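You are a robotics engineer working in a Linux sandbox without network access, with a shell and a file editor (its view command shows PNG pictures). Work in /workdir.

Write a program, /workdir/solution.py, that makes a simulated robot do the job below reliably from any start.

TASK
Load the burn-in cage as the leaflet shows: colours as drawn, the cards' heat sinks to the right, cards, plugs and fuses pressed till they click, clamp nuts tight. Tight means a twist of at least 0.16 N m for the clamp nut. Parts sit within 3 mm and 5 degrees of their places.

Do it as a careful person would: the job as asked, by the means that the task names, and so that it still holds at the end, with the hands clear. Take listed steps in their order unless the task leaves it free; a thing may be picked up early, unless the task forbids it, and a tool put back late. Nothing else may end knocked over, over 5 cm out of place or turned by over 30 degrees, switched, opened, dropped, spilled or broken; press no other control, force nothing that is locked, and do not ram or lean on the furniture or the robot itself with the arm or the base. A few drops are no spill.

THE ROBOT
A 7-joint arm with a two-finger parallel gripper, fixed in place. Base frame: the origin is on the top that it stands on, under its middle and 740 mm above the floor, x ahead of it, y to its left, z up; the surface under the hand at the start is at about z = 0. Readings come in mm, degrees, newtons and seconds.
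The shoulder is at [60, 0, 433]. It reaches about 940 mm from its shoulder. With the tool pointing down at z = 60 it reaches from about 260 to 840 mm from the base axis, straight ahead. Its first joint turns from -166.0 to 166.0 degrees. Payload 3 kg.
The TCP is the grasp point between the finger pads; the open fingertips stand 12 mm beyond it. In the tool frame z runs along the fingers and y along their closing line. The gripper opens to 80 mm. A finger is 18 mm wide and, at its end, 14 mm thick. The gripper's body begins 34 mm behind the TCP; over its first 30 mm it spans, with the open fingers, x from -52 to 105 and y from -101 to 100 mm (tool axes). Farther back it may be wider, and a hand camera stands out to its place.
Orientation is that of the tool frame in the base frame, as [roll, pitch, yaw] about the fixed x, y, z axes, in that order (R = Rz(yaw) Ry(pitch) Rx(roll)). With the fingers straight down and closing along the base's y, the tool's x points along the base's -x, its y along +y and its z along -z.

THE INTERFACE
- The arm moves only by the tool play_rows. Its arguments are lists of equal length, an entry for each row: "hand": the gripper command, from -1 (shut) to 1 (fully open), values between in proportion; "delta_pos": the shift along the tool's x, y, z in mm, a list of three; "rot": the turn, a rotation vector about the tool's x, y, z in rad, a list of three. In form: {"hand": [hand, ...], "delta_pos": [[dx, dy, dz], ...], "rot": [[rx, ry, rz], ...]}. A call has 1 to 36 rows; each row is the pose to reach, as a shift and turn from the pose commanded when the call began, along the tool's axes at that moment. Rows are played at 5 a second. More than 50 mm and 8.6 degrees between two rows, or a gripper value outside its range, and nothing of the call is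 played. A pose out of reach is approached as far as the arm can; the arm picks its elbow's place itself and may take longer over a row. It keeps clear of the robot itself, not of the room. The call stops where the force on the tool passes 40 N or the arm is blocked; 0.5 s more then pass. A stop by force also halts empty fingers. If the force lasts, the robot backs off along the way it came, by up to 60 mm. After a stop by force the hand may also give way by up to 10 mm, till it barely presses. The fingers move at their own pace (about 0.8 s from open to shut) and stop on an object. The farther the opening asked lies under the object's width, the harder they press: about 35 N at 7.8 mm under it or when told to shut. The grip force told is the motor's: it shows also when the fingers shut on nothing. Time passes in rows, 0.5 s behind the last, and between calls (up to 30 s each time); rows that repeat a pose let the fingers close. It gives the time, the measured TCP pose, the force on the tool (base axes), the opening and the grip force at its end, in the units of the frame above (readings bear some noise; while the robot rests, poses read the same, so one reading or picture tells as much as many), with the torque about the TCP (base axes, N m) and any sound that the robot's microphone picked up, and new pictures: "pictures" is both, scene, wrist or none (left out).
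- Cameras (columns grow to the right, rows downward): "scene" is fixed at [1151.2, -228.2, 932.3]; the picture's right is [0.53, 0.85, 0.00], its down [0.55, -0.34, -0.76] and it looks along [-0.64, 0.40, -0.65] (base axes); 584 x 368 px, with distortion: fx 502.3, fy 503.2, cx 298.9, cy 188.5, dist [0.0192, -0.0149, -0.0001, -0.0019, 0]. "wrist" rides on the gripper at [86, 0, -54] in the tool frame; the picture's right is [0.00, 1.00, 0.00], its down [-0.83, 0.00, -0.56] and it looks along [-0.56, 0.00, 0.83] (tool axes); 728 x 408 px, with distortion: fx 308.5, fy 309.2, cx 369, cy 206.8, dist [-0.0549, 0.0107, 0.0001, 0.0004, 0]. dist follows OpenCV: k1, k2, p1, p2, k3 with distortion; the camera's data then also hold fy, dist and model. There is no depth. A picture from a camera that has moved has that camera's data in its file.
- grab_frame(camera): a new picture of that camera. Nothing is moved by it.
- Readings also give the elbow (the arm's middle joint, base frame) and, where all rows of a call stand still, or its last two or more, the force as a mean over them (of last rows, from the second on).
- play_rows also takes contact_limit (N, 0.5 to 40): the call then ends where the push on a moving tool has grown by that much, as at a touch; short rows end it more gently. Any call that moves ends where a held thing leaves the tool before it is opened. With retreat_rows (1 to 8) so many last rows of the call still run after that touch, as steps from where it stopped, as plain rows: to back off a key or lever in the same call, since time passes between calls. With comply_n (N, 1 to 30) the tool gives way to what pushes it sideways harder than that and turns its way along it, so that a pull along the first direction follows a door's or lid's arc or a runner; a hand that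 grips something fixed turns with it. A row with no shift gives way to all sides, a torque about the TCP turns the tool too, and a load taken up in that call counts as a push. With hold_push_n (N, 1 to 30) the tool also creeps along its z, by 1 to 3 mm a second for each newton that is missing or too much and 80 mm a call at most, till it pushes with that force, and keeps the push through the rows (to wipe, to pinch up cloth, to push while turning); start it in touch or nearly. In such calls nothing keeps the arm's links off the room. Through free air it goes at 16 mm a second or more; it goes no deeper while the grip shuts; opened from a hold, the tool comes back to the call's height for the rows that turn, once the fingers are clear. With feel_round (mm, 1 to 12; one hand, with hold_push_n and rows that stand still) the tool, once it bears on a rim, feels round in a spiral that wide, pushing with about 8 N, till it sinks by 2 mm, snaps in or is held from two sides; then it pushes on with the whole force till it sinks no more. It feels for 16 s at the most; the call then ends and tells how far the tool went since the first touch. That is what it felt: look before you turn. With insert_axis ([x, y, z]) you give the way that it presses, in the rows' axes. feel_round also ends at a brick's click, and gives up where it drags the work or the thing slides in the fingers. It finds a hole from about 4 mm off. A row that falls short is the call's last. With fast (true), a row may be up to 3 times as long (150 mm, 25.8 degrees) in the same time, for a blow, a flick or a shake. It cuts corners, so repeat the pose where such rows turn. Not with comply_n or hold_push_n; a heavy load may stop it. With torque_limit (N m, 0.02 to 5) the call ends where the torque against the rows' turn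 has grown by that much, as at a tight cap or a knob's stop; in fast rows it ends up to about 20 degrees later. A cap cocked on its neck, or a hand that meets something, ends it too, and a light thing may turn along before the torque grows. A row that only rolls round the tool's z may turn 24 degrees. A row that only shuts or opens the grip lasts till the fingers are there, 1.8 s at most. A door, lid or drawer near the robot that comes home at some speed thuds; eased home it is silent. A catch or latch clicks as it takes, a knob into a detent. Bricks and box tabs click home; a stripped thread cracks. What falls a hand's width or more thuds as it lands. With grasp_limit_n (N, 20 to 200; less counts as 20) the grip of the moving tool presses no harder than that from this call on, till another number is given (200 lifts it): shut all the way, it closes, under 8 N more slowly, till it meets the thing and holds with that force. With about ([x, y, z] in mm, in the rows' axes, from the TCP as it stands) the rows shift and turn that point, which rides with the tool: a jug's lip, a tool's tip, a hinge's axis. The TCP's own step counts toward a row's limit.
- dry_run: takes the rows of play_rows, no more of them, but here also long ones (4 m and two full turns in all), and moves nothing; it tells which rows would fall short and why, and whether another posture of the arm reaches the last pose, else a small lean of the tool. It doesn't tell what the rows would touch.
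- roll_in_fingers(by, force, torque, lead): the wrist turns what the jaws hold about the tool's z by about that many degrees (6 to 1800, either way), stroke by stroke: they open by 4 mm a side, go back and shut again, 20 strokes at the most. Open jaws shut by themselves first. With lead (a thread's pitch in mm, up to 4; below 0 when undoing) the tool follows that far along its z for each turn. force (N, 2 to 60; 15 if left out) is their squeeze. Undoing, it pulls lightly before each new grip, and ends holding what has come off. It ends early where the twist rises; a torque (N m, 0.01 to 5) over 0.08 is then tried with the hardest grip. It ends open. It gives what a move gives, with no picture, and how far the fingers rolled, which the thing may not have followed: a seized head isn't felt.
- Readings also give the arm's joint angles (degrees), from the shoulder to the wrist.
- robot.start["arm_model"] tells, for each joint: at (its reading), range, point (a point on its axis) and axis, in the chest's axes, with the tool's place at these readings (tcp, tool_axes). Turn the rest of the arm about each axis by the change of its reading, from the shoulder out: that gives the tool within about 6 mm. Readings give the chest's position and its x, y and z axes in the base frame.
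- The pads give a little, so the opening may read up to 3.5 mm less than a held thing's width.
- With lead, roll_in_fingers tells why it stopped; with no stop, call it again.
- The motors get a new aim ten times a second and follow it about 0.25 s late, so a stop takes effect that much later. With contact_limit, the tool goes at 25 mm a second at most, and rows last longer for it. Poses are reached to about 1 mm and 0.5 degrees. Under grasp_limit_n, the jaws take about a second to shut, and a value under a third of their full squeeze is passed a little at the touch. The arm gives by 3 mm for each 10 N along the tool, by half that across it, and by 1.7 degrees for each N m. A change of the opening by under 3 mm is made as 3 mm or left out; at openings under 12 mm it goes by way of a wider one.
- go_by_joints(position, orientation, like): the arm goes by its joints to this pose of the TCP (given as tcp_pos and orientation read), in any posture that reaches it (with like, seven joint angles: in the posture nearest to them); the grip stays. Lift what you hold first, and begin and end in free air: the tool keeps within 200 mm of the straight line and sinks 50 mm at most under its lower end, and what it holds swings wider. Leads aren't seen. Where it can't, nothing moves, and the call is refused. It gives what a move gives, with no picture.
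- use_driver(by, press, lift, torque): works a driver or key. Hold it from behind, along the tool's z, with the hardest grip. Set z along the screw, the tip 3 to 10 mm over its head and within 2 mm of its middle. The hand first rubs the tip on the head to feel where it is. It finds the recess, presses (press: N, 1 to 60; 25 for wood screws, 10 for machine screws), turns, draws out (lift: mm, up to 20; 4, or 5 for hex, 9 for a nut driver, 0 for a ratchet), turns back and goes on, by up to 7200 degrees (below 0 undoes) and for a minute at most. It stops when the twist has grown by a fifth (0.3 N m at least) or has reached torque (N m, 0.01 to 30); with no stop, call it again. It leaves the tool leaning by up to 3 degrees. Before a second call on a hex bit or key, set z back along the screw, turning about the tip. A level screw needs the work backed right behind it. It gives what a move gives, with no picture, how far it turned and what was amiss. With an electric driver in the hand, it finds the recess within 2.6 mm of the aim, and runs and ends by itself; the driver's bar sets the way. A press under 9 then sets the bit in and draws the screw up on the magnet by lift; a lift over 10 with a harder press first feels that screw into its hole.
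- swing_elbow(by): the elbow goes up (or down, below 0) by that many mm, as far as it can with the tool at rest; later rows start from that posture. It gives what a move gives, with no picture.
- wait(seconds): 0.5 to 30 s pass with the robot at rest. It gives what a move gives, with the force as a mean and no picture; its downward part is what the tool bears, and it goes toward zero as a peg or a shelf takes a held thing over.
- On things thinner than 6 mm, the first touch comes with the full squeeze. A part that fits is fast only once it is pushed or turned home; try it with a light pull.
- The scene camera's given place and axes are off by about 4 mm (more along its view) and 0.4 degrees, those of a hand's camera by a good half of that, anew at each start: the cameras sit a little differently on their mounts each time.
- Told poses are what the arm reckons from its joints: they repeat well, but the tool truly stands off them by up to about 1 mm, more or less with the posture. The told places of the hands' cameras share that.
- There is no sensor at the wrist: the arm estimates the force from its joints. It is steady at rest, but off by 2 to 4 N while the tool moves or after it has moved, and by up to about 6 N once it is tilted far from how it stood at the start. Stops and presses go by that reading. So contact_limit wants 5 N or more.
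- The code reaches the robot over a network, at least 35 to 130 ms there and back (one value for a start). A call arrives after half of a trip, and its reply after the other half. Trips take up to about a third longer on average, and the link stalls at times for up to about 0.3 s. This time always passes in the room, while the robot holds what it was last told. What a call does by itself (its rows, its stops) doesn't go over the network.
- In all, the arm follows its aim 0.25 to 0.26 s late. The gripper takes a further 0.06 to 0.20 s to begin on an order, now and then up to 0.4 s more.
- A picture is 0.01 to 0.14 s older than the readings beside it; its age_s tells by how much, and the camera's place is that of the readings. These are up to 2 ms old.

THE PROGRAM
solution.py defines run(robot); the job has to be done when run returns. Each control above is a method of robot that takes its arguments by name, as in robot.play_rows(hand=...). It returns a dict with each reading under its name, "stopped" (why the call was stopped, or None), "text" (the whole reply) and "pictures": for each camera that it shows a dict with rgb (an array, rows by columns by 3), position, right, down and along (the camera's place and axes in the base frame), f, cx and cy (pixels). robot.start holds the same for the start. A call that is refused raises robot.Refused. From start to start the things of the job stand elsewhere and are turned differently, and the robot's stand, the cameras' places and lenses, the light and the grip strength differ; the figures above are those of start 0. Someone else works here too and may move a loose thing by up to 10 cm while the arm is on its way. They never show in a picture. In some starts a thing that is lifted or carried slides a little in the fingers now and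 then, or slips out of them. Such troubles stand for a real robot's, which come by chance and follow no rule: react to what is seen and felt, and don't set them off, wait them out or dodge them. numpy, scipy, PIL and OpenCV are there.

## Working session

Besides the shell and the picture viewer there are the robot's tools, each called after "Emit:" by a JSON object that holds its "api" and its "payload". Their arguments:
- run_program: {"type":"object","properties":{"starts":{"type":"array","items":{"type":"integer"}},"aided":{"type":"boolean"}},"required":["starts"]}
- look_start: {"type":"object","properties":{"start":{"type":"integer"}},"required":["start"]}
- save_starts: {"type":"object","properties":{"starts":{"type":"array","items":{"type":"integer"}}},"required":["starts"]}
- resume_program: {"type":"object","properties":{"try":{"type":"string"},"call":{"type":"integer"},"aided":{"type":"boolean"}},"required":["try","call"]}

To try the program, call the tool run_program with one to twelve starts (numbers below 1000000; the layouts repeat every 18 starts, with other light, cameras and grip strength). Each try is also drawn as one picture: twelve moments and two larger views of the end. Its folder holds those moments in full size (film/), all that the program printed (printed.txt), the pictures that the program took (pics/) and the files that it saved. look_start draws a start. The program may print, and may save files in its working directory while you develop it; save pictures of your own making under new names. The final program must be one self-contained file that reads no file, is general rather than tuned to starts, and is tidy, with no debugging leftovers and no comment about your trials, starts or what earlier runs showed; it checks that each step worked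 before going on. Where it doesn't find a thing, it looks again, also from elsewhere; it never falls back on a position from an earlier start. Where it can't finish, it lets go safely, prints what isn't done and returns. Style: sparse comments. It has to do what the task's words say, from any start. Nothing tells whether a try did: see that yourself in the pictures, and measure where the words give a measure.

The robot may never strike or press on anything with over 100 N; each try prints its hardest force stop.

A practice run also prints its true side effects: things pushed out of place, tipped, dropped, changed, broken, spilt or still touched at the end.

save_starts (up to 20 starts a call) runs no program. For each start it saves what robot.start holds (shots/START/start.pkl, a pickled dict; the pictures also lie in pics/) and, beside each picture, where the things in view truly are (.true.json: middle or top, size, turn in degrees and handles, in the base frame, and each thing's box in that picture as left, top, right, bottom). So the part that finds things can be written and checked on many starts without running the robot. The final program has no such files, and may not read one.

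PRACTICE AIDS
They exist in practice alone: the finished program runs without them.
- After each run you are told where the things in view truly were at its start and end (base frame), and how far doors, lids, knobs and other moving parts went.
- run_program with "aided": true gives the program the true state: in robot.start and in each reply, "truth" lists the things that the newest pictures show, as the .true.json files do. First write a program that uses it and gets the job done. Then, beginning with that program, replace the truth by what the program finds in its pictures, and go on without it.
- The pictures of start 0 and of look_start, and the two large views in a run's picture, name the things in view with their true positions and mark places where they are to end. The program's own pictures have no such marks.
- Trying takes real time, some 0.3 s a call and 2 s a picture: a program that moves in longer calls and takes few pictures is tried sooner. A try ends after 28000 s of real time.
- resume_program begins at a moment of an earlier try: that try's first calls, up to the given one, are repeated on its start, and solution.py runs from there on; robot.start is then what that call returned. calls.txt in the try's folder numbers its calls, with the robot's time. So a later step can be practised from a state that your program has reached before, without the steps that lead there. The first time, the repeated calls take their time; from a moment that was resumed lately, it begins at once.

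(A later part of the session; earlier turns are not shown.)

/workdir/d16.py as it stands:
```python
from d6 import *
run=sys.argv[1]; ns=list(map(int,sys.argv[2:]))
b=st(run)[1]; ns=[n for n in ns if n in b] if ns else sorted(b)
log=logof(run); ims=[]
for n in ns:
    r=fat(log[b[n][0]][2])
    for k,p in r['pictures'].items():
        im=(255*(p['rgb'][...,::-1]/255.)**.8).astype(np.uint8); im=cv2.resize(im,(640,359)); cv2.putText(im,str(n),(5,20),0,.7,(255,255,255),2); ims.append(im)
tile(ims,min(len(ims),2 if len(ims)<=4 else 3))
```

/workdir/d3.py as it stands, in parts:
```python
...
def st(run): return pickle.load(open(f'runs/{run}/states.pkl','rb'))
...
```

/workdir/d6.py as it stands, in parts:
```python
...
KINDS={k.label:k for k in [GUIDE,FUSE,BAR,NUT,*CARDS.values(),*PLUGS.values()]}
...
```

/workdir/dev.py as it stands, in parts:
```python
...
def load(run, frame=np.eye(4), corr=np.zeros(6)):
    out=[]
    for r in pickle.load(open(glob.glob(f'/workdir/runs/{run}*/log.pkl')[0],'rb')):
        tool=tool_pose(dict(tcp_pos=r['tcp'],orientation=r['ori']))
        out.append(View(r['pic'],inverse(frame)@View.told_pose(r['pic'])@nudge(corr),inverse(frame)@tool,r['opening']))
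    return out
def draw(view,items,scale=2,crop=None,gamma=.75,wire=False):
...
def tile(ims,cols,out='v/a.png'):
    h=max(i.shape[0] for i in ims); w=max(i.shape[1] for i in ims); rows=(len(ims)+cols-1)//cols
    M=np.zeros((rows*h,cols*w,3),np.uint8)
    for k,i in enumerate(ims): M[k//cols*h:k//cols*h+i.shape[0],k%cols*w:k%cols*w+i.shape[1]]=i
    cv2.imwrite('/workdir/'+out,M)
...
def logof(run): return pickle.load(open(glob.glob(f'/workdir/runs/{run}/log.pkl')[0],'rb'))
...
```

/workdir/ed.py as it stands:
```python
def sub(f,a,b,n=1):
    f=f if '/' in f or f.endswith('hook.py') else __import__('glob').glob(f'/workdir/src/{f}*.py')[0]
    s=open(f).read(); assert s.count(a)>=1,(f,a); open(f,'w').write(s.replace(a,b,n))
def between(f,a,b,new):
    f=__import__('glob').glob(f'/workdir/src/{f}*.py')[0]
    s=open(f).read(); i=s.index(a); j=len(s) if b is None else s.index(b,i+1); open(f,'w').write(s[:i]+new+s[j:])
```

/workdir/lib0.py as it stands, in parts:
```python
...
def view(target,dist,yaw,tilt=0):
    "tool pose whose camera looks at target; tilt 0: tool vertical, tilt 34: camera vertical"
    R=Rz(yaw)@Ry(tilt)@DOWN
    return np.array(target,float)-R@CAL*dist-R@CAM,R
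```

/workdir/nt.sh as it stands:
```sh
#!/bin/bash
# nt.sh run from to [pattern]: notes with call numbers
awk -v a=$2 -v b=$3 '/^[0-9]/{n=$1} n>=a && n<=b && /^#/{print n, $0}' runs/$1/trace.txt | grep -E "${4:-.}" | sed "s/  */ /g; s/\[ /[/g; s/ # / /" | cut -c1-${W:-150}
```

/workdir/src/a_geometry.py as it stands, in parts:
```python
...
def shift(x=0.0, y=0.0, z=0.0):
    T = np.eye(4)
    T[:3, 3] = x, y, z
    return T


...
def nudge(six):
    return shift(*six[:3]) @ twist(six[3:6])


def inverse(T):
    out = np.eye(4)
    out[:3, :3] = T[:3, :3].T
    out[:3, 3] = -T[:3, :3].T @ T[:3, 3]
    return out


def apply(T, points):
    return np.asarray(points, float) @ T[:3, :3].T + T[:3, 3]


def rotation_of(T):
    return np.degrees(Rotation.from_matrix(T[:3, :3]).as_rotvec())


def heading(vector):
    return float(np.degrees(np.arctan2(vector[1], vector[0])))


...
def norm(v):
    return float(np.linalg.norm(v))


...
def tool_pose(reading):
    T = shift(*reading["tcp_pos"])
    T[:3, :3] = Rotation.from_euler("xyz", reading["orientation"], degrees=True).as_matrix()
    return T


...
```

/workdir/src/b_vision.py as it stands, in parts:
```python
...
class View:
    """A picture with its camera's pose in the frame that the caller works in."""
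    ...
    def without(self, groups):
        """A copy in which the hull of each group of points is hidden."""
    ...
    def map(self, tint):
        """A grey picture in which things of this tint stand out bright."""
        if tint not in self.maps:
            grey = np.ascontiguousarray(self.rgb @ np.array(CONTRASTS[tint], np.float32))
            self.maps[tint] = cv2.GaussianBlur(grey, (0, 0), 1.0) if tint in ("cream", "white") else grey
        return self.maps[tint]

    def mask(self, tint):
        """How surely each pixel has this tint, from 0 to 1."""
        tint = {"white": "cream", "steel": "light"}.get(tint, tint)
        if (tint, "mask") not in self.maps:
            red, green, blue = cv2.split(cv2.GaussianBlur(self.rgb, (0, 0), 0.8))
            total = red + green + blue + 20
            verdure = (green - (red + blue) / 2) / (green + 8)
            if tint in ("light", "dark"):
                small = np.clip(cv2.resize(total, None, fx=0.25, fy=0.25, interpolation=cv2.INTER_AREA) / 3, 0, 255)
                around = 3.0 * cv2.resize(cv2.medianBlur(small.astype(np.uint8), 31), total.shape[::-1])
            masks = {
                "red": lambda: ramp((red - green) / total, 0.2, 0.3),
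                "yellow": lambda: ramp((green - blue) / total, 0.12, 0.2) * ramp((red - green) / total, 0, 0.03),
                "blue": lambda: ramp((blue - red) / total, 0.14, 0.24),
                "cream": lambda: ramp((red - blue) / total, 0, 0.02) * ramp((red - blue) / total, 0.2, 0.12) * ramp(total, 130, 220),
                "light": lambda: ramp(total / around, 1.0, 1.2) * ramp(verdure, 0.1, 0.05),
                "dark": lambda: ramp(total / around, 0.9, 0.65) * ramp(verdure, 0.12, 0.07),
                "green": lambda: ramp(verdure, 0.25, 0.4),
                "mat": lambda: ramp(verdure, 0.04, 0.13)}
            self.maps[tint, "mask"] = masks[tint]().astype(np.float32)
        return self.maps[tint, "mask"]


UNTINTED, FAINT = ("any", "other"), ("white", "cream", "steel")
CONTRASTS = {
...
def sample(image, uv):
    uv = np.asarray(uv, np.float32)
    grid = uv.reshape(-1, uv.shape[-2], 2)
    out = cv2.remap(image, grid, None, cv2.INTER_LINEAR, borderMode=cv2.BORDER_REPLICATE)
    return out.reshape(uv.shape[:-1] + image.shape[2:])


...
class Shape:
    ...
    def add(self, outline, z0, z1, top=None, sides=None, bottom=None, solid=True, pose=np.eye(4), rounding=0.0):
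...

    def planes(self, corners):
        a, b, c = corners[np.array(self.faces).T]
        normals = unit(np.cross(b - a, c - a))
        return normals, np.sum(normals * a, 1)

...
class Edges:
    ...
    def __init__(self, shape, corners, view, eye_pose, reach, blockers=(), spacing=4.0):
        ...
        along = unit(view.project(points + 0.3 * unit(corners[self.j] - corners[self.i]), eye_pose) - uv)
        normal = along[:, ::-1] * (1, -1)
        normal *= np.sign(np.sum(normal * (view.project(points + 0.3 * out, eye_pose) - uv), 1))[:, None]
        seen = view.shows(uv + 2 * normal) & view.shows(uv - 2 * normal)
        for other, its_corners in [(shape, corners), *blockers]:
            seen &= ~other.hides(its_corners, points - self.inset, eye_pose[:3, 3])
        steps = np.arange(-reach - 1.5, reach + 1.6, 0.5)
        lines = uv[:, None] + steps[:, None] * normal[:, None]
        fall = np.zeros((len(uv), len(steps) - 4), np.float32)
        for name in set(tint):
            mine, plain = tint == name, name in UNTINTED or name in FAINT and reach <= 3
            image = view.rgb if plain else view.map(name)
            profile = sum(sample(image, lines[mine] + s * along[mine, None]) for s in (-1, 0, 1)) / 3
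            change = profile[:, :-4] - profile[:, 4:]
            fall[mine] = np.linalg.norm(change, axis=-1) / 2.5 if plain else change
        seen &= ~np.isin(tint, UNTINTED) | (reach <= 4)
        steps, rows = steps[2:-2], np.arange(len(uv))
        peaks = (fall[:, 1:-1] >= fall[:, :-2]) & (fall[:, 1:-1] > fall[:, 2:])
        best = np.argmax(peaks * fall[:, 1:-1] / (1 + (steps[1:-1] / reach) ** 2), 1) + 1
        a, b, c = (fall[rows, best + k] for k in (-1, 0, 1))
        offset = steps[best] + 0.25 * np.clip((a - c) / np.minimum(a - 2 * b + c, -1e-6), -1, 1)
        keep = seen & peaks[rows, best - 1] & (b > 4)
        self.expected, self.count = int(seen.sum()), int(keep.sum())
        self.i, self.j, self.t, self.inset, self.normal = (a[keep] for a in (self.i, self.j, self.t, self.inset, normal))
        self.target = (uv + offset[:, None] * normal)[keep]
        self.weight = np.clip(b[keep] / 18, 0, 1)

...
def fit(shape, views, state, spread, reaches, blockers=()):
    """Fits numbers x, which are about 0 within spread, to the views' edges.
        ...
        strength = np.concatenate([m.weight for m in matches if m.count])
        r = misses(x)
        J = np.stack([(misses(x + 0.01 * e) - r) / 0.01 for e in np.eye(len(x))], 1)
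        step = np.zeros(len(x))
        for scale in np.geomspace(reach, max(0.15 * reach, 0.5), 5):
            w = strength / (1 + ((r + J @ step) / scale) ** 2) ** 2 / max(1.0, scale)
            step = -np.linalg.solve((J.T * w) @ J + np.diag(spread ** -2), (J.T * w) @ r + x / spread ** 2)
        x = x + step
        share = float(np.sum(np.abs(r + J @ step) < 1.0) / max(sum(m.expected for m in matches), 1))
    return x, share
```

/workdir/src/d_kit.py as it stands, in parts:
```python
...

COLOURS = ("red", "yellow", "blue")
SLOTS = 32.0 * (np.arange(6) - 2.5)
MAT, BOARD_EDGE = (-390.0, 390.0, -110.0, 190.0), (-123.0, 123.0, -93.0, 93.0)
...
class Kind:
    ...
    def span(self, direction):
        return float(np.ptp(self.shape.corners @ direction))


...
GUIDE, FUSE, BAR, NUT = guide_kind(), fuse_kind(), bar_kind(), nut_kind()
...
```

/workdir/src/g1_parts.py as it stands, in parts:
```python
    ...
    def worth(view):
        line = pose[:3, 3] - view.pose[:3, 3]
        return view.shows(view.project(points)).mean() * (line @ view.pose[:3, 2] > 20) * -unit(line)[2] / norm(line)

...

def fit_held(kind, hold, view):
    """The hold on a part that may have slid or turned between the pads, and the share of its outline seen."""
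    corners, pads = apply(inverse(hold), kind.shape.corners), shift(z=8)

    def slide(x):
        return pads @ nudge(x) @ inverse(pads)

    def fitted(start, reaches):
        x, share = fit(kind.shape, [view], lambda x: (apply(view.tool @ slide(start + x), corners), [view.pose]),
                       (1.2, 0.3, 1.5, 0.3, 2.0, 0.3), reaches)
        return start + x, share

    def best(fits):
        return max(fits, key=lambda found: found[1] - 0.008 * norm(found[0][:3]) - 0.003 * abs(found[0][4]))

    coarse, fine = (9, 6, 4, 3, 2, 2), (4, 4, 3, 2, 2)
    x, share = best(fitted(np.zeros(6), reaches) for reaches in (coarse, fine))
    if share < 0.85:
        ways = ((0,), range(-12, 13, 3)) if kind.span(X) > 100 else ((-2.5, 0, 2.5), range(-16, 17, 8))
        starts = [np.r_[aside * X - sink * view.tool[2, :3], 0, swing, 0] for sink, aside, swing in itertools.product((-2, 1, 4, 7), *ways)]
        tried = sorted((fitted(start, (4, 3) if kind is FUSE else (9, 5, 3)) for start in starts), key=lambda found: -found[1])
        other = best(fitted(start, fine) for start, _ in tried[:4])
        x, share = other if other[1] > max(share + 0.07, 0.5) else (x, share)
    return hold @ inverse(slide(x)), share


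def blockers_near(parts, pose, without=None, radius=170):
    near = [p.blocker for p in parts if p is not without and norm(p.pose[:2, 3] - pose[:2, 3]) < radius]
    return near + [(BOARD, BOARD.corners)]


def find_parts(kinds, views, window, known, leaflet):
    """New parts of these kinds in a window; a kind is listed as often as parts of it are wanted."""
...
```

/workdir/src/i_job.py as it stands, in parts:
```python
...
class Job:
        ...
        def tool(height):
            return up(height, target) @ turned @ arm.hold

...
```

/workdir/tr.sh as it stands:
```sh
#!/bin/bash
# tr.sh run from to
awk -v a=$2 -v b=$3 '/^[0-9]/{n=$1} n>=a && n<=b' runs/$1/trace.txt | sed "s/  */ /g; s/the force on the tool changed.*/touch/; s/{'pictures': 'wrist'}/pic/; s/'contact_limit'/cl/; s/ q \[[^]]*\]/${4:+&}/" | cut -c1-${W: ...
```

View /workdir/v/a.png

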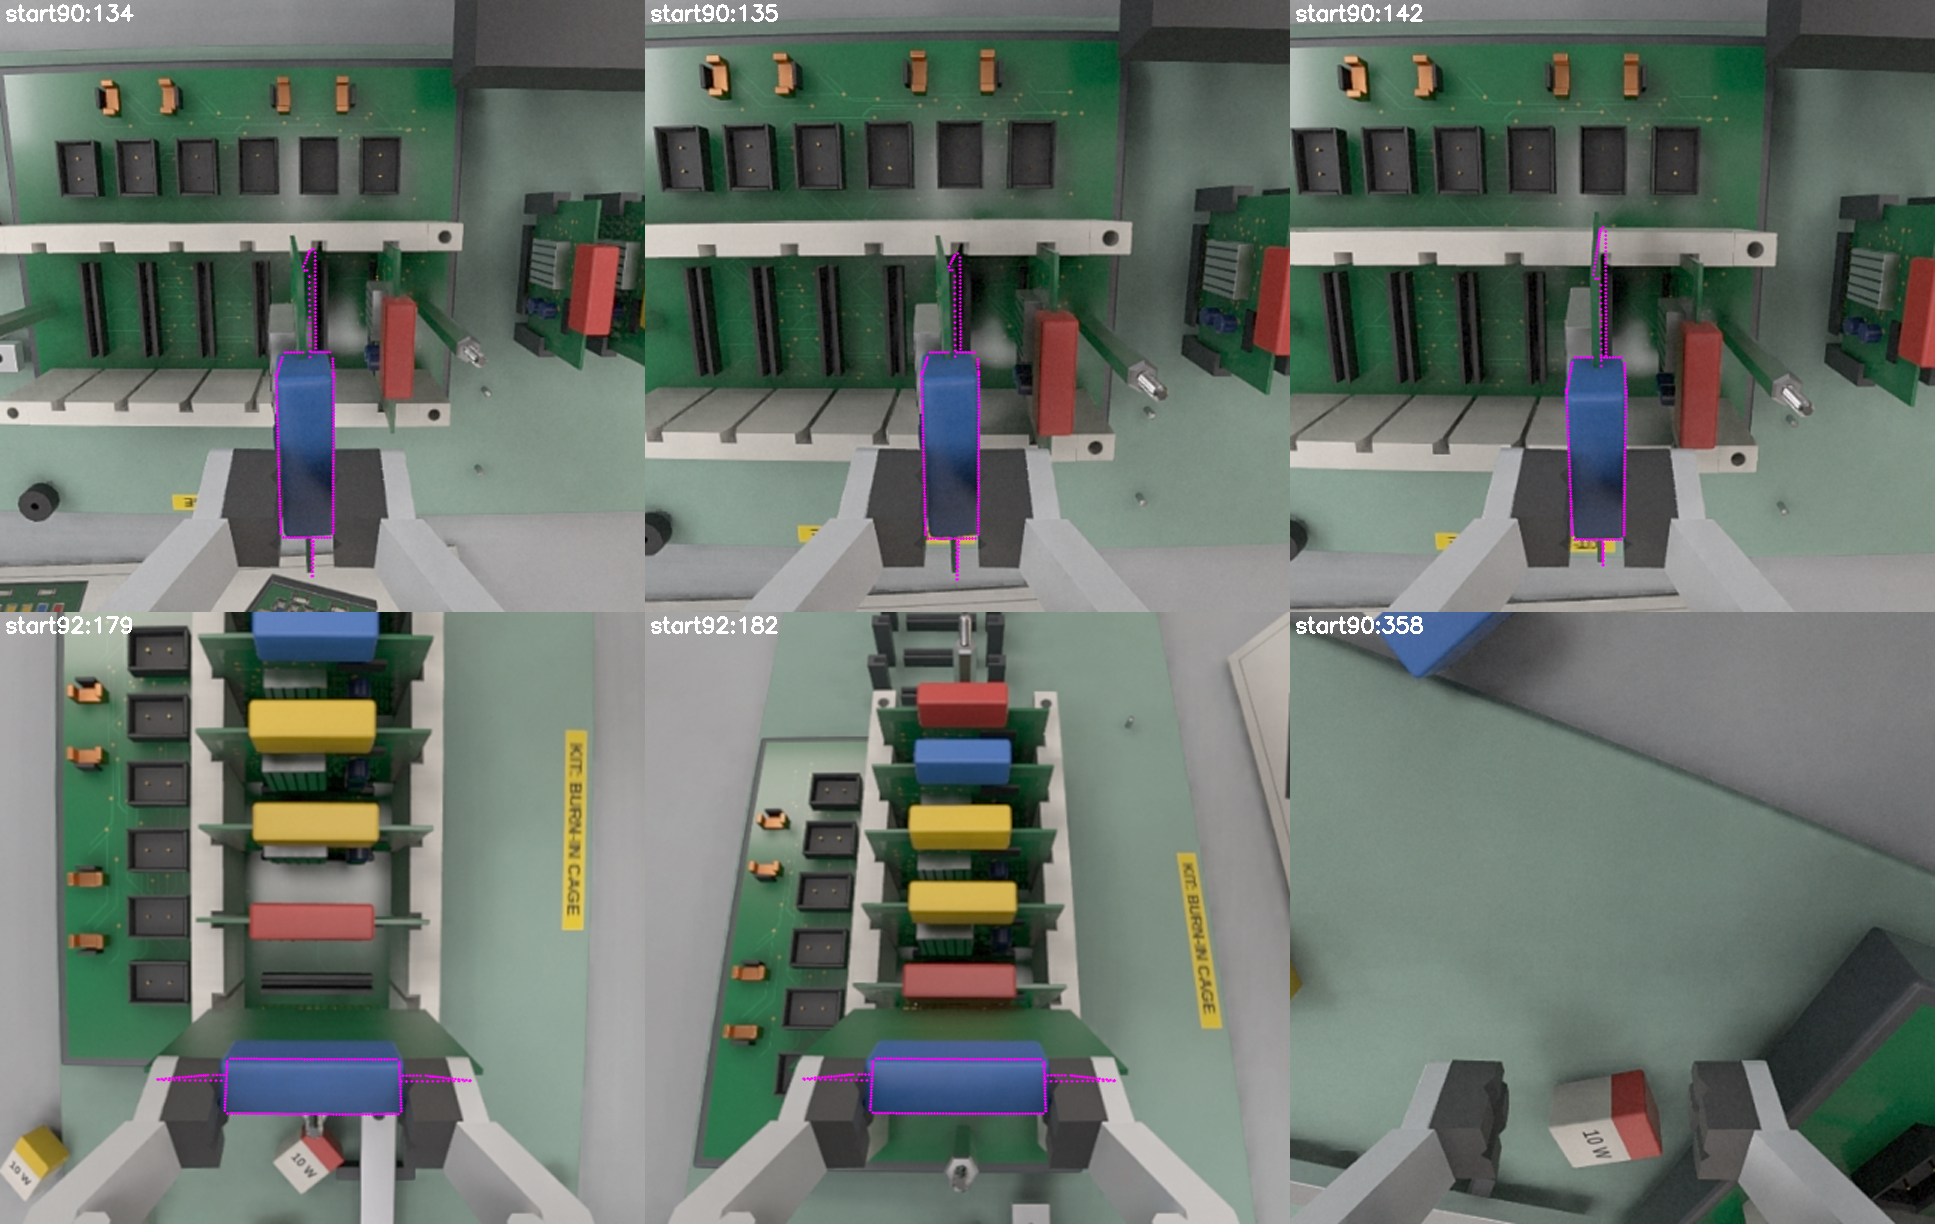

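```bash
cd /workdir && W=330 ./nt.sh 015_start90 30 90 "stock|TROU|move"; echo; W=130 ./tr.sh 015_start99 224 246 | grep -E "^#|^ T|cl"; echo; grep -n "40 N\|force on the tool passed" runs/015_start101/trace.txt | cut -c1-200 | head -3;  W=230 ./tr.sh 015_start101 588 600 q
```

```text
40 stock 19 gg[-260,95,33]0.52 gg[-256,154,27]0.50 bc[-355,17,50]0.58 yc[-319,17,50]0.50 yc[-212,16,50]0.48 rc[-247,17,50]0.47 rc[-175,17,50]0.45 bc[-284,17,51]0.44 rp[225,-71,23]0.82 bp[240,-128,8]0.79 yp[181,-50,16]0.76 bp[275,-9,23]0.72 rp[162,-5,16]0.70 yp[225,-9,23]0.69 ff[362,-127,5]0.62 ff[375,-21,13]0.60 bb[259,71,20]0.8
40 move guide 7 [-260, 95, 60] yaw180 lean-0/0 w12+5 c6.5 [0, -5, 85] yaw-180 lean-0/0 w12+10 c1.0
61 TROUBLE no guide was found within reach
89 stock 19 gg[-260,151,33]0.59 bc[-355,17,51]0.58 rc[-176,17,50]0.53 yc[-212,17,50]0.50 rc[-247,17,50]0.44 yc[-320,17,50]0.43 bc[-284,17,50]0.42 rp[225,-71,23]0.73 yp[181,-50,16]0.73 bp[274,-8,23]0.71 bp[240,-129,8]0.70 rp[160,-3,16]0.65 yp[225,-8,23]0.63 ff[362,-127,5]0.62 ff[375,-21,13]0.55 bb[259,71,20]0.73 nn[268,173,15]0.7
89 move guide 1 [-260, 151, 56] yaw0 lean0/0 w12+10 c0.7 [0, 79, 80] yaw-0 lean-0/0 w12+10 c0.0

224 play t417 [-80.4 -40.6 82.6] F [3. 0. 3.] o 0.0 {cl: 35} stopped in row 12: touch
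# press 35 5.2 0
# press way [-80, -46, 77] yaw90 lean0/0 w0+0 c0.4
228 play t423 [-80.1 -46.6 81.4] F [-0. 1. -0.] o 0.0 {cl: 10} stopped in row 9: touch
# press 10 4.0 0
229 play t426 [-80.5 -46.6 81.4] F [1. 1. 0.] o 0.0 {cl: 22} stopped in row 8: touch
# press 22 4.0 0
230 play t429 [-80.4 -46.6 81.4] F [1. 0. 3.] o 0.0 {cl: 35} stopped in row 12: touch
# press 35 4.0 0
# press way [-80, -34, 77] yaw90 lean0/0 w0+0 c0.4
234 play t435 [-80.3 -34.5 82.9] F [ 2. -1. 2.] o 0.0 {cl: 10} stopped in row 8: touch
# press 10 5.5 0
235 play t437 [-80. -34.7 82.8] F [ 1. -0. 3.] o 0.0 {cl: 22} stopped in row 7: touch
# press 22 5.4 0
236 play t440 [-81.3 -34.9 82.3] F [2. 1. 6.] o 0.0 {cl: 35} stopped in row 12: touch
# press 35 4.9 0
# TROUBLE the red plug did not click home
 T red driver card [-79.1 34.8 74. ] 0 0
 T red load plug [-80.1 -42.9 52. ] 0 16
# sits red plug [-0.65 0.95 0.12] [-0.51 -0.59 0.06] 0.65
 T red driver card [-79.1 34.8 74. ] 0 0

132:99 play t193 [ 1.3 -5.4 79.8] F [-1. -1. -0.] o 11.9 q [   3   26   -1  163   -4   -9 -129] {'contact_limit': 7} stops so far: 1, the hardest at 40 N; stopped in row 11: the force on the tool pass
134:100 play t194 [ 1.8 -4.3 79.4] F [-2.  1.  2.] o 21.9 q [   3   26   -1  163   -4   -9 -129]  stops so far: 1, the hardest at 40 N
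135:101 play t196 [  1.9  -4.5 107.3] F [-1.  0. -0.] o 21.9 q [   2   19    0  165   -4   -4 -129]  stops so far: 1, the hardest at 40 N
588 play t1076 [-45. -77.8 68. ] F [-2. 2. 1.] o 8.9 q [ 11 26 -8 160 142 25 -94] pic stops so far: 1, the hardest at 40 N
 T cartridge fuse [-43.9 -74.7 59. ] 0 85
# hold fuse [-0.53 0.29] -0.3 0.94
# board [-0.56 -0.19 -0.21] -0.11 0.96
589 play t1077 [-45.5 -78.3 59.9] F [-2. 0. -1.] o 8.9 q [ 11 28 -8 160 143 26 -95] stops so far: 1, the hardest at 40 N
590 play t1079 [-45.1 -77.8 52.8] F [-1. -0. -7.] o 8.9 q [ 12 30 -8 159 144 27 -95] {cl: 7} stops so far: 1, the hardest at 40 N; stopped in row 5: touch
# set in fuse [0.74 0.35 3.13]
591 play t1081 [-45.1 -77.8 52.8] F [-1. 0. -2.] o 14.9 q [ 12 30 -8 159 144 27 -95] stops so far: 1, the hardest at 40 N
592 play t1082 [-45. -86.5 80.3] F [-3. -1. -1.] o 14.9 q [ 10 23 -8 162 140 24 -93] stops so far: 1, the hardest at 40 N
# press way [-45, -75, 58] yaw-105 lean0/0 w0+0 c5.8
593 play t1084 [-44.9 -86.5 80.1] F [-3. -1. -1.] o 0.0 q [ 10 23 -8 162 140 24 -93] stops so far: 1, the hardest at 40 N
594 go_b t1085 [ -6.2 -87.3 165.3] F [0. 0. 1.] o 0.0 q [ 35 2 -32 167 130 9 -82] stops so far: 1, the hardest at 40 N
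595 go_by_joints REFUSED it found no way there; nothing moved
596 go_b t1086 [-17.3 -85.3 186.4] F [-2. 1. 1.] o 0.0 q [ 48 -7 -44 170 123 3 -75] stops so far: 1, the hardest at 40 N
597 go_by_joints REFUSED it found no way there; nothing moved
# TROUBLE a move was refused
598 play t1088 [-17. -91. 206.] F [-0. 1. 0.] o 0.0 q [ 52 -17 -48 172 114 -6 -68] stops so far: 1, the hardest at 40 N
599 play t1089 [-16.9 -90.9 205.9] F [-0. 1. 0.] o 79.9 q [ 52 -17 -48 172 114 -6 -68] stops so far: 1, the hardest at 40 N
600 go_b t1091 [ 26.6 -31.5 218.8] F [-1. -1. -2.] o 79.9 q [ 38 -12 -36 169 87 8 -51] stops so far: 1, the hardest at 40 N
```

```bash
cd /workdir && W=130 ./tr.sh 015_start99 206 223 | grep -E "^#|^ T|cl"; echo; W=300 ./tr.sh 015_start101 86 102 | grep -E "^#|^ T|cl"; python3 d16.py 015_start90 12 15 19 22 24 26
```

```text
 T red load plug [ 209.6 -145.4 15. ] 0 0
# sight red plug [ 209.82 -144.75 15.02] [0.01 0.08] 1.0
207 play t386 [ 209.9 -146.1 34.3] F [ 0. -0. 0.] o 26.2 {cl: 7} 
 T red load plug [-79.4 -40.8 112. ] 0 1
# hold red plug [ 0.85 -1.07] 0.1 0.81
# board [ 0.07 -0.32 -0.05] 0.01 0.92
 T red load plug [-80.1 -41.5 68. ] 0 1
# hold red plug [-3.05 2.49] -8.1 0.75
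# board [ 0.15 -0.22 0.16] -0.02 0.86
215 play t400 [-79.9 -41.3 73.8] F [2. 0. 1.] o 15.1 {cl: 7} stopped in row 6: touch
# set in red plug [-0.22 -0.18 2.13]
216 play t402 [-80.6 -45. 70.6] F [ 8. -1. 21.] o 15.3 {cl: 25} 
# pushed -1.0622578874618682 0
# press way [-80, -40, 77] yaw90 lean0/0 w0+0 c1.2
222 play t412 [-80.1 -40.4 82.8] F [1. 0. 1.] o 0.0 {cl: 10} stopped in row 8: touch
# press 10 5.4 0
223 play t414 [-80.2 -40.3 82.7] F [ 1. -0. 1.] o 0.0 {cl: 22} stopped in row 8: touch
# press 22 5.3 0

 T card guide [-257.4 151.6 33. ] 180 0
# sight guide [-257.92 151.44 33.09] [0.5 0.04] 0.9
 T card guide [-257.4 151.6 33. ] 180 0
# sight guide [-257.91 151.54 33.18] [0.14 0.06] 0.87
89 play t173 [-257.7 151.2 55.9] F [ 1. -0. 2.] o 21.9 {cl: 7} 
 T card guide [ -0.7 -4.7 133. ] 0 0
# hold guide [-0.48 -0.16] -0.0 0.75
# board [ 0.09 -0.25 -0.34] 0.04 0.88
 T card guide [-0.7 -4.7 90. ] 0 0
# hold guide [-0.01 0.01] -0.0 0.78
# board [ 0.58 -0.22 -0.09] 0.05 0.92
99 play t193 [ 1.3 -5.4 79.8] F [-1. -1. -0.] o 11.9 {cl: 7} stops so far: 1, the hardest at 40 N; stopped in row 11: the force on the tool passed its limit at 40 N (the readings are from after the stop); the commanded pose is now the measured one
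# set in guide [ 0.09 -0.18 0.03]
 T card guide [ 0.7 -4.7 57. ] 0 0
# sits guide [ 0.76 -0.01 -0.12] [-0.16 0.02 0.08] 0.91
# CHECKPOINT 102 step 1
# move guide 7 [-257, 96, 61] yaw-180 lean0/0 w12+5 c5.8 [0, 79, 85] yaw-0 lean-0/0 w12+10 c1.0
```

View /workdir/v/a.png

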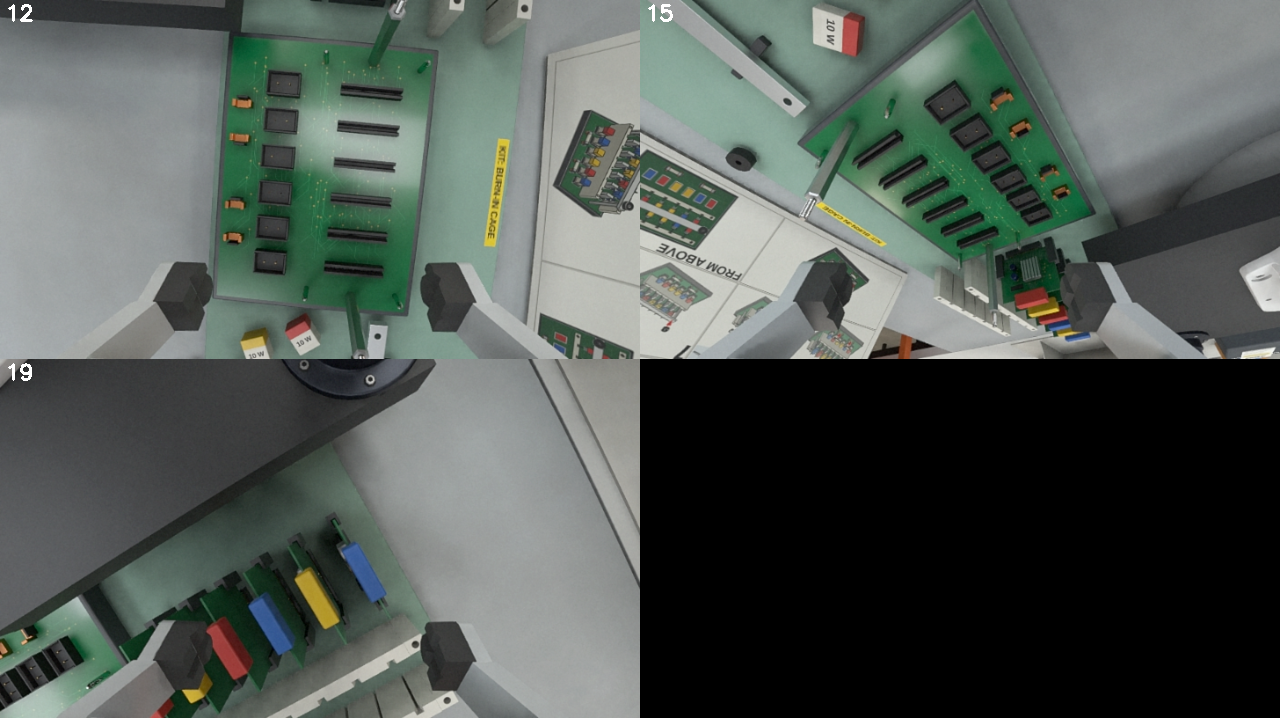

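```bash
cd /workdir && cat > mk_holds.py <<'E'
from d6 import *
import os
NAME={'guide':'card guide','card':'driver card','plug':'load plug','fuse':'cartridge fuse','bar':'hold-down bar','nut':'clamp nut'}
out=[]
for run in sorted(os.listdir('runs')):
    if run[:3]<'010' or not os.path.exists(f'runs/{run}/states.pkl'): continue
    log=logof(run); b=st(run)[1]; seq=None; lastn=None
    for n in sorted(b):
        i,a=b[n]; r=log[i][2]
        if a.get('held') is None or 'wrist' not in r['pictures'] or 'truth' not in r: seq=None; continue
        if a['width']!=0 or r['opening']<a['held_width']-4: seq=None; continue
        kind=KINDS[a['parts'][a['held']]['kind']]; T=a['base']@tool_pose(r); P=T@inverse(a['hold'])
        ts=[t for t in r['truth'] if NAME[kind.name] in t['name'] and norm(apply(a['base'],t['centre'])-P[:3,3])<30]
        t=min(ts,key=lambda t:norm(apply(a['base'],t['centre'])-P[:3,3])) if ts else None
        if seq is None: seq=dict(run=run,kind=kind.label,hold=a['hold'],items=[]); out.append(seq)
        if len(seq['items'])<4: seq['items'].append(dict(n=n,pic=r['pictures']['wrist'],T=T,mount=a['mount'],opening=r['opening'],gain=a['gain'],truth=t and (apply(a['base'],t['centre']),t['tilt'],t['yaw']+heading(a['base'][:,0]))))
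pickle.dump(out,open('holds.pkl','wb')); print(len(out),collections.Counter(s['kind'].split()[-1] for s in out),sum(len(s['items']) for s in out))
E
python3 mk_holds.py; ls -la holds.pkl
cat > ev_holds.py <<'E'
from d6 import *
import multiprocessing as mp
cv2.setNumThreads(1)
S=pickle.load(open('holds.pkl','rb'))
def hview(it):
    p=dict(it['pic']); p['rgb']=cv2.imdecode(p['rgb'],1); return View(p,it['T']@it['mount'],it['T'],it['opening'],it['gain'])
def one(k):
    s=S[k]; kind=KINDS[s['kind']]; hold=s['hold']; res=[]
    for it in s['items']:
        v=hview(it); t0=time.process_time(); new,share=fit_held(kind,hold,v)
        if share>0.45: hold=new
        P=it['T']@inverse(hold); P0=it['T']@inverse(s['hold'])
        if it['truth']:
            c,tilt,yaw=it['truth']; et=np.degrees(np.arccos(min(1,P[2,2])))
            if kind is FUSE: et=tilt
            res.append((k,it['n'],P[:3,3]-c,et-tilt,share,norm(P0[:3,3]-c),time.process_time()-t0,hold))
    return res
if __name__=='__main__':
    names=sys.argv[1].split(',') if len(sys.argv)>1 else ['guide','card','plug','fuse','bar','nut']
    ks=[k for k,s in enumerate(S) if s['kind'].split()[-1] in names]
    with mp.Pool(2) as p: R=[r for rs in p.map(one,ks,4) for r in rs]
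    pickle.dump(R,open('ev_holds.pkl','wb'))
    for name in names:
        rs=[r for r in R if S[r[0]]['kind'].endswith(name)]
        if not rs: continue
        e=np.array([norm(r[2]) for r in rs]); t=np.abs([r[3] for r in rs]); sh=np.array([r[4] for r in rs])
        bad=[r for r in rs if norm(r[2])>3 or abs(r[3])>3.5]
        print(name,len(rs),'err',np.percentile(e,(50,90)),'tilt',np.percentile(t,(50,90)),'share',np.percentile(sh,(2,10,50)),'cpu',round(np.mean([r[6] for r in rs]),2),'moved',sum(r[5]>3 for r in rs),'bad',len(bad))
        seen=set()
        for r in bad:
            if r[0] not in seen and len(seen)<12: seen.add(r[0]); print('   ',r[0],S[r[0]]['run'],r[1],r[2].round(1),round(r[3],1),round(r[4],2),'prior err',round(r[5],1))
E
time python3 ev_holds.py
```

```text
262 Counter({'plug': 109, 'card': 90, 'guide': 32, 'fuse': 15, 'bar': 8, 'nut': 8}) 477
-rw-r--r-- 1 agent agent 182829808 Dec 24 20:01 holds.pkl
guide 64 err [0.8 1.1] tilt [0.17 0.32] share [0.56 0.61 0.68] cpu 0.78 moved 8 bad 0
card 186 err [1.66 2.52] tilt [0.71 1.92] share [0.6  0.74 0.87] cpu 0.4 moved 26 bad 18
    10 010_start38 181 [12.9  0.8 -3.3] 17.6 1.0 prior err 1.4
    60 010_start45 182 [12.9 -0.5 -3.1] 17.8 1.0 prior err 1.2
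    109 014_start72 162 [-1.1  3.  -1.4] -4.1 0.8 prior err 8.9
    119 014_start73 827 [ 1.9 -0.5  2.4] -2.3 0.55 prior err 3.0
    137 014_start83 304 [-1.4 -2.3 -1.6] -1.8 0.97 prior err 4.8
    146 014_start86 447 [-2.1  1.4  5.8] 3.3 0.74 prior err 1.9
    179 015_start90 134 [-5.5  3.4 -1.7] -6.8 0.73 prior err 9.9
    225 015_start92 179 [13.3 -0.  -3.4] 18.9 1.0 prior err 1.9
plug 166 err [1.44 2.52] tilt [0.73 2.92] share [0.66 0.74 0.88] cpu 0.54 moved 4 bad 18
    16 010_start38 289 [-0.2  0.3  0.4] 3.8 0.88 prior err 0.5
    17 010_start38 305 [ 1.  -0.2 -1.3] -15.1 0.87 prior err 0.7
    47 010_start39 424 [-0.2  2.2  2.8] 0.7 0.85 prior err 0.5
    64 010_start45 248 [-0.2 -0.6  0.2] 5.4 0.84 prior err 0.7
    90 010_start50 261 [-0.1  2.2 -0.6] -6.9 1.0 prior err 0.8
    95 010_start50 349 [0.2 1.7 0.1] -6.9 1.0 prior err 0.9
    96 010_start50 367 [ 0.3 -0.7 -0.3] 4.7 0.71 prior err 0.4
    97 010_start50 385 [ 0.2 -0.5 -2.2] -14.6 0.91 prior err 1.3
    99 010_start50 447 [0.3 3.  1.8] -0.5 0.81 prior err 0.9
    159 015_start101 259 [ 0.8 -0.4  0.5] -4.7 0.98 prior err 3.6
    162 015_start101 360 [-0.2  2.7  2.2] 0.0 0.89 prior err 0.8
    164 015_start101 399 [-0.9 -2.4 -1.5] -7.1 1.0 prior err 0.9
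fuse 16 err [0.93 1.44] tilt [0. 0.] share [0.71 0.78 0.89] cpu 0.15 moved 0 bad 0
bar 12 err [1.32 1.87] tilt [0.7  1.32] share [0.83 0.85 0.89] cpu 0.2 moved 0 bad 0
real	1m59.710s
user	3m52.929s
sys	0m1.572s
```

```bash
cd /workdir && cat > sh_holds.py <<'E'
from ev_holds import *
R=pickle.load(open('ev_holds.pkl','rb')); ims=[]
want=list(map(int,sys.argv[1:]))
for k in want:
    rs=[r for r in R if r[0]==k]; r=max(rs,key=lambda r:(norm(r[2])>3 or abs(r[3])>3.5,-r[1])); s=S[k]; kind=KINDS[s['kind']]
    it=[i for i in s['items'] if i['n']==r[1]][0]; v=hview(it); P=it['T']@inverse(r[7])
    im=draw(v,[(kind.shape,P)],1.6,(250,160,490,400),.65); cv2.putText(im,f'{k}:{r[1]}',(5,20),0,.7,(255,255,255),2); ims.append(im)
tile(ims,4)
E
python3 sh_holds.py 10 109 146 137 17 47 90 97 99 162 164 64
```

```text
(no output)
```

View /workdir/v/a.png

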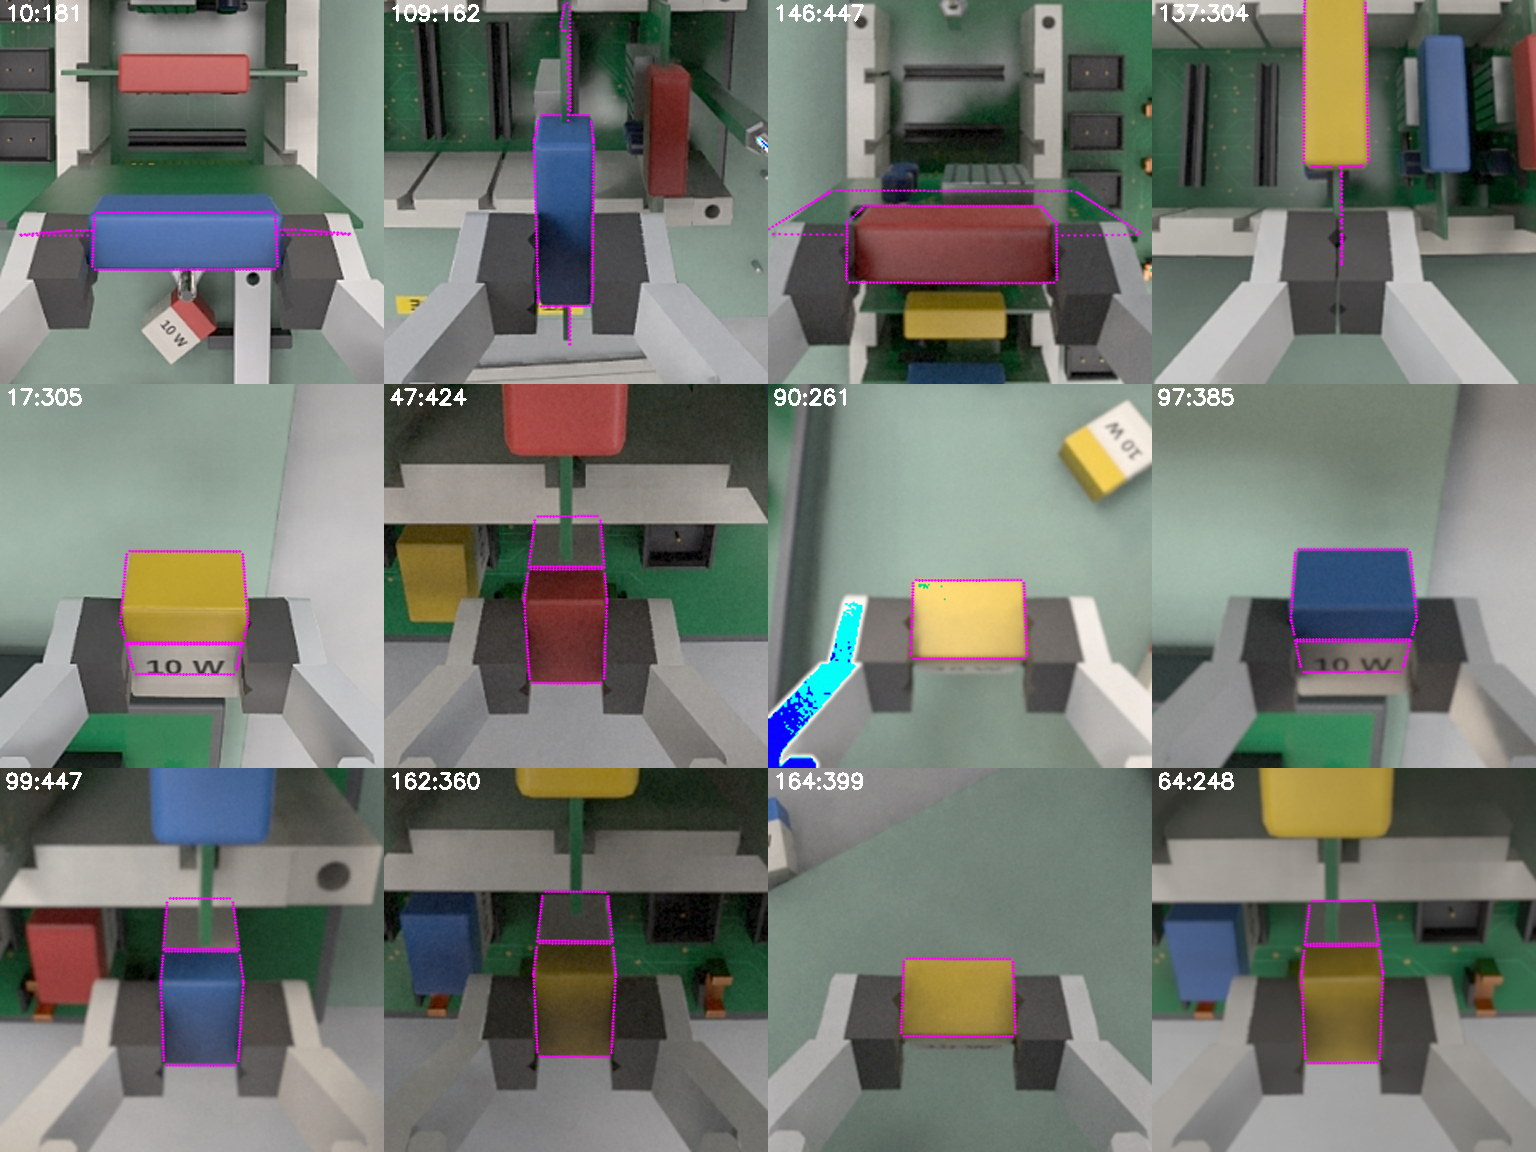

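```bash
cd /workdir && rm -rf src_bak2 && cp -r src src_bak2 && cat > e5.py <<'E'
from ed import *
sub('b','''    def mask(self, tint):''','''    def purity(self, colour):
        """A colour's contrast as a share of the brightness, which shading leaves alone."""
        if (colour, "purity") not in self.maps:
            self.maps[colour, "purity"] = cv2.GaussianBlur(self.map(colour) / (self.rgb.sum(2) + 20), (0, 0), 0.8)
        return self.maps[colour, "purity"]

    def mask(self, tint):''')
sub('b','''UNTINTED, FAINT = ("any", "other"), ("white", "cream", "steel")''','''COLOURS, UNTINTED, FAINT = ("red", "yellow", "blue"), ("any", "other"), ("white", "cream", "steel")''')
sub('d','''COLOURS = ("red", "yellow", "blue")
''','')
sub('b','''        fall = np.zeros((len(uv), len(steps) - 4), np.float32)
''','''        fall = np.zeros((len(uv), len(steps) - 4), np.float32)
        possible = np.ones(fall.shape, bool)
''')
sub('b','''            fall[mine] = np.linalg.norm(change, axis=-1) / 2.5 if plain else change
''','''            fall[mine] = np.linalg.norm(change, axis=-1) / 2.5 if plain else change
            if name in COLOURS:
                within, beyond = (sample(view.purity(name), lines[mine, 2:-2] + s * normal[mine, None]) for s in (-2.5, 2.5))
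                possible[mine] = (within > 0.06) & (beyond < 0.75 * within)
''')
sub('b','''(fall[:, 1:-1] > fall[:, 2:])
''','''(fall[:, 1:-1] > fall[:, 2:]) & possible[:, 1:-1]
''')
sub('b','''        self.expected, self.count = int(seen.sum()), int(keep.sum())
''','''        worth = np.where(np.isin(tint, COLOURS), 1.0, 0.5)
        self.expected, self.count, self.worth = worth[seen].sum(), int(keep.sum()), worth[keep]
''')
sub('b','''        share = float(np.sum(np.abs(r + J @ step) < 1.0) / max(sum(m.expected for m in matches), 1))
''','''        worth = np.concatenate([m.worth for m in matches if m.count])
        share = float(worth[np.abs(r + J @ step) < 1.0].sum() / sum(m.expected for m in matches))
''')
between('g1','def fit_held','def blockers_near','''def fit_held(kind, hold, view):
    """The hold on a part that may have slid or turned between the pads, and the share of its outline seen."""
    corners, pads = apply(inverse(hold), kind.shape.corners), shift(z=8)

    def slide(x):
        return pads @ nudge(x) @ inverse(pads)

    def fitted(start, reaches, askew=0.3):
        x, share = fit(kind.shape, [view], lambda x: (apply(view.tool @ slide(start + x), corners), [view.pose]),
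                       (1.2, 0.3, 1.5, askew, 2.0, askew), reaches)
        return start + x, share

    def merit(found):
        return found[1] - 0.01 * norm(found[0][:3]) - 0.004 * norm(found[0][3:])

    fine = (4, 4, 3, 2, 2)
    best = fitted(np.zeros(6), fine)
    if best[1] < 0.85:
        ways = ((0,), range(-12, 13, 3)) if kind.span(X) > 100 else ((-2.5, 0, 2.5), range(-16, 17, 8))
        starts = [np.r_[aside * X - sink * view.tool[2, :3], 0, swing, 0] for sink, aside, swing in itertools.product((-2, 1, 4, 7), *ways)]
        tried = sorted((fitted(start, (4, 3) if kind is FUSE else (9, 5, 3)) for start in [np.zeros(6)] + starts), key=merit)
        others = [fitted(start, fine) for start, _ in tried[-4:]]
        if kind.name == "card" and max(others, key=merit)[1] < 0.9:
            start = max(others, key=merit)[0]
            starts = [start + np.r_[0, 0, 0, tilt * hold[1, :3] + swing * Y] for tilt in (-6, -3, 3, 6) for swing in (-6, 0, 6)]
            others += [fitted(start, fine, 1.0) for start in starts]
        other = max(others, key=merit)
        best = other if merit(other) > merit(best) + 0.05 else best
    return hold @ inverse(slide(best[0])), best[1]


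''')
E
python3 e5.py && time python3 ev_holds.py
```

```text
guide 64 err [0.79 1.1 ] tilt [0.16 0.31] share [0.56 0.61 0.68] cpu 0.78 moved 8 bad 0
card 186 err [1.63 2.34] tilt [0.64 1.6 ] share [0.65 0.81 0.9 ] cpu 0.33 moved 26 bad 6
    109 014_start72 162 [-1.1  2.9 -1.4] -4.1 0.86 prior err 8.9
    137 014_start83 304 [-1.4 -2.3 -1.6] -1.8 0.98 prior err 4.8
    148 014_start86 548 [-1.4 -3.8 -2.1] 0.8 0.71 prior err 1.9
    179 015_start90 142 [-2.   2.3 -1.4] -2.9 0.91 prior err 9.9
plug 166 err [1.56 2.61] tilt [0.88 3.1 ] share [0.68 0.77 0.89] cpu 0.49 moved 4 bad 19
    16 010_start38 289 [-0.2  0.5  0.5] 4.2 0.85 prior err 0.5
    17 010_start38 305 [ 1.  -0.2 -1.3] -15.1 0.88 prior err 0.7
    22 010_start38 385 [-0.2 -0.5 -0.2] 3.9 0.9 prior err 0.6
    47 010_start39 424 [-0.2  2.2  2.8] 0.7 0.89 prior err 0.5
    64 010_start45 248 [-0.2 -0.6  0.2] 5.4 0.79 prior err 0.7
    90 010_start50 261 [-0.1  2.2 -0.6] -6.9 1.0 prior err 0.8
    95 010_start50 349 [0.2 1.7 0.1] -6.9 1.0 prior err 0.9
    97 010_start50 385 [ 0.2 -0.5 -2.2] -14.6 0.94 prior err 1.3
    159 015_start101 259 [ 0.8 -0.4  0.5] -4.7 0.98 prior err 3.6
    162 015_start101 360 [-0.2  2.7  2.2] 0.0 0.91 prior err 0.8
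    164 015_start101 399 [-0.9 -2.4 -1.3] -7.1 1.0 prior err 0.9
    169 015_start101 517 [-2.9  0.  -1.1] -6.4 0.89 prior err 1.4
fuse 16 err [0.94 1.43] tilt [0. 0.] share [0.71 0.78 0.89] cpu 0.17 moved 0 bad 0
bar 12 err [1.32 1.87] tilt [0.7  1.34] share [0.83 0.85 0.88] cpu 0.18 moved 0 bad 0
real	1m48.307s
user	3m30.399s
sys	0m1.373s
```

```bash
cd /workdir && cat > e5.py <<'E'
from ed import *
sub('b','''    def planes(self, corners):''','''    def without(self, tint):
        other = copy.copy(self)
        other.tints = [None if name == tint else name for name in self.tints]
        return other

    def planes(self, corners):''')
sub('g1','''    corners, pads = apply(inverse(hold), kind.shape.corners), shift(z=8)
''','''    shape, corners, pads = kind.shape.without("white"), apply(inverse(hold), kind.shape.corners), shift(z=8)
''')
sub('g1','''        x, share = fit(kind.shape, [view], lambda x: (apply(view.tool @ slide''','''        x, share = fit(shape, [view], lambda x: (apply(view.tool @ slide''')
E
python3 e5.py && time python3 ev_holds.py plug; python3 - <<'E'
from ev_holds import *
R=pickle.load(open('ev_holds.pkl','rb'))
# error in the tool frame
E=np.array([np.r_[[i for i in S[r[0]]['items'] if i['n']==r[1]][0]['T'][:3,:3].T@r[2], r[3], (inverse(S[r[0]]['hold'])@r[7])[:3,3]@S[r[0]]['hold'][:3,:3], rotation_of(inverse(S[r[0]]['hold'])@r[7])[1]] for r in R])
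print(E.mean(0),E.std(0)); print(np.percentile([r[5] for r in R],(50,90,98)))
E
```

```text
plug 166 err [1.32 2.61] tilt [1.67 3.37] share [0.68 0.76 1.  ] cpu 0.1 moved 4 bad 23
    36 010_start39 241 [-0.2  2.5 -0.6] 4.2 0.65 prior err 0.5
    43 010_start39 362 [ 3.  -1.6  0. ] -0.5 0.73 prior err 0.3
    46 010_start39 408 [  6.2 -10.3  -2. ] 2.2 0.97 prior err 9.6
    47 010_start39 429 [-1.8 -0.6  2.6] -0.5 1.0 prior err 3.1
    50 010_start39 542 [-0.3 -2.6  1.7] -0.6 1.0 prior err 0.3
    90 010_start50 261 [-0.1  1.9 -1.5] -4.7 1.0 prior err 0.8
    159 015_start101 259 [ 0.9 -0.5  0.4] -4.0 1.0 prior err 3.6
    160 015_start101 279 [-0.1  2.6 -1.3] 6.5 0.76 prior err 1.3
    161 015_start101 307 [-0.4 -0.9  0.3] 5.8 1.0 prior err 0.4
    164 015_start101 399 [-0.8 -2.1 -1.7] -5.1 1.0 prior err 0.9
    165 015_start101 445 [-0.4 -3.3  1.7] 1.1 0.67 prior err 0.8
    169 015_start101 517 [-2.6  0.  -1.3] -4.9 0.94 prior err 1.4
[ 0.7  -0.   -0.54  0.67 -0.17 -0.4  -0.33  1.62] [1.26 0.39 1.04 2.1  0.75 1.25 1.05 2.08]
[0.71 1.31 3.02]
real	0m10.844s
user	0m19.578s
sys	0m0.665s
```

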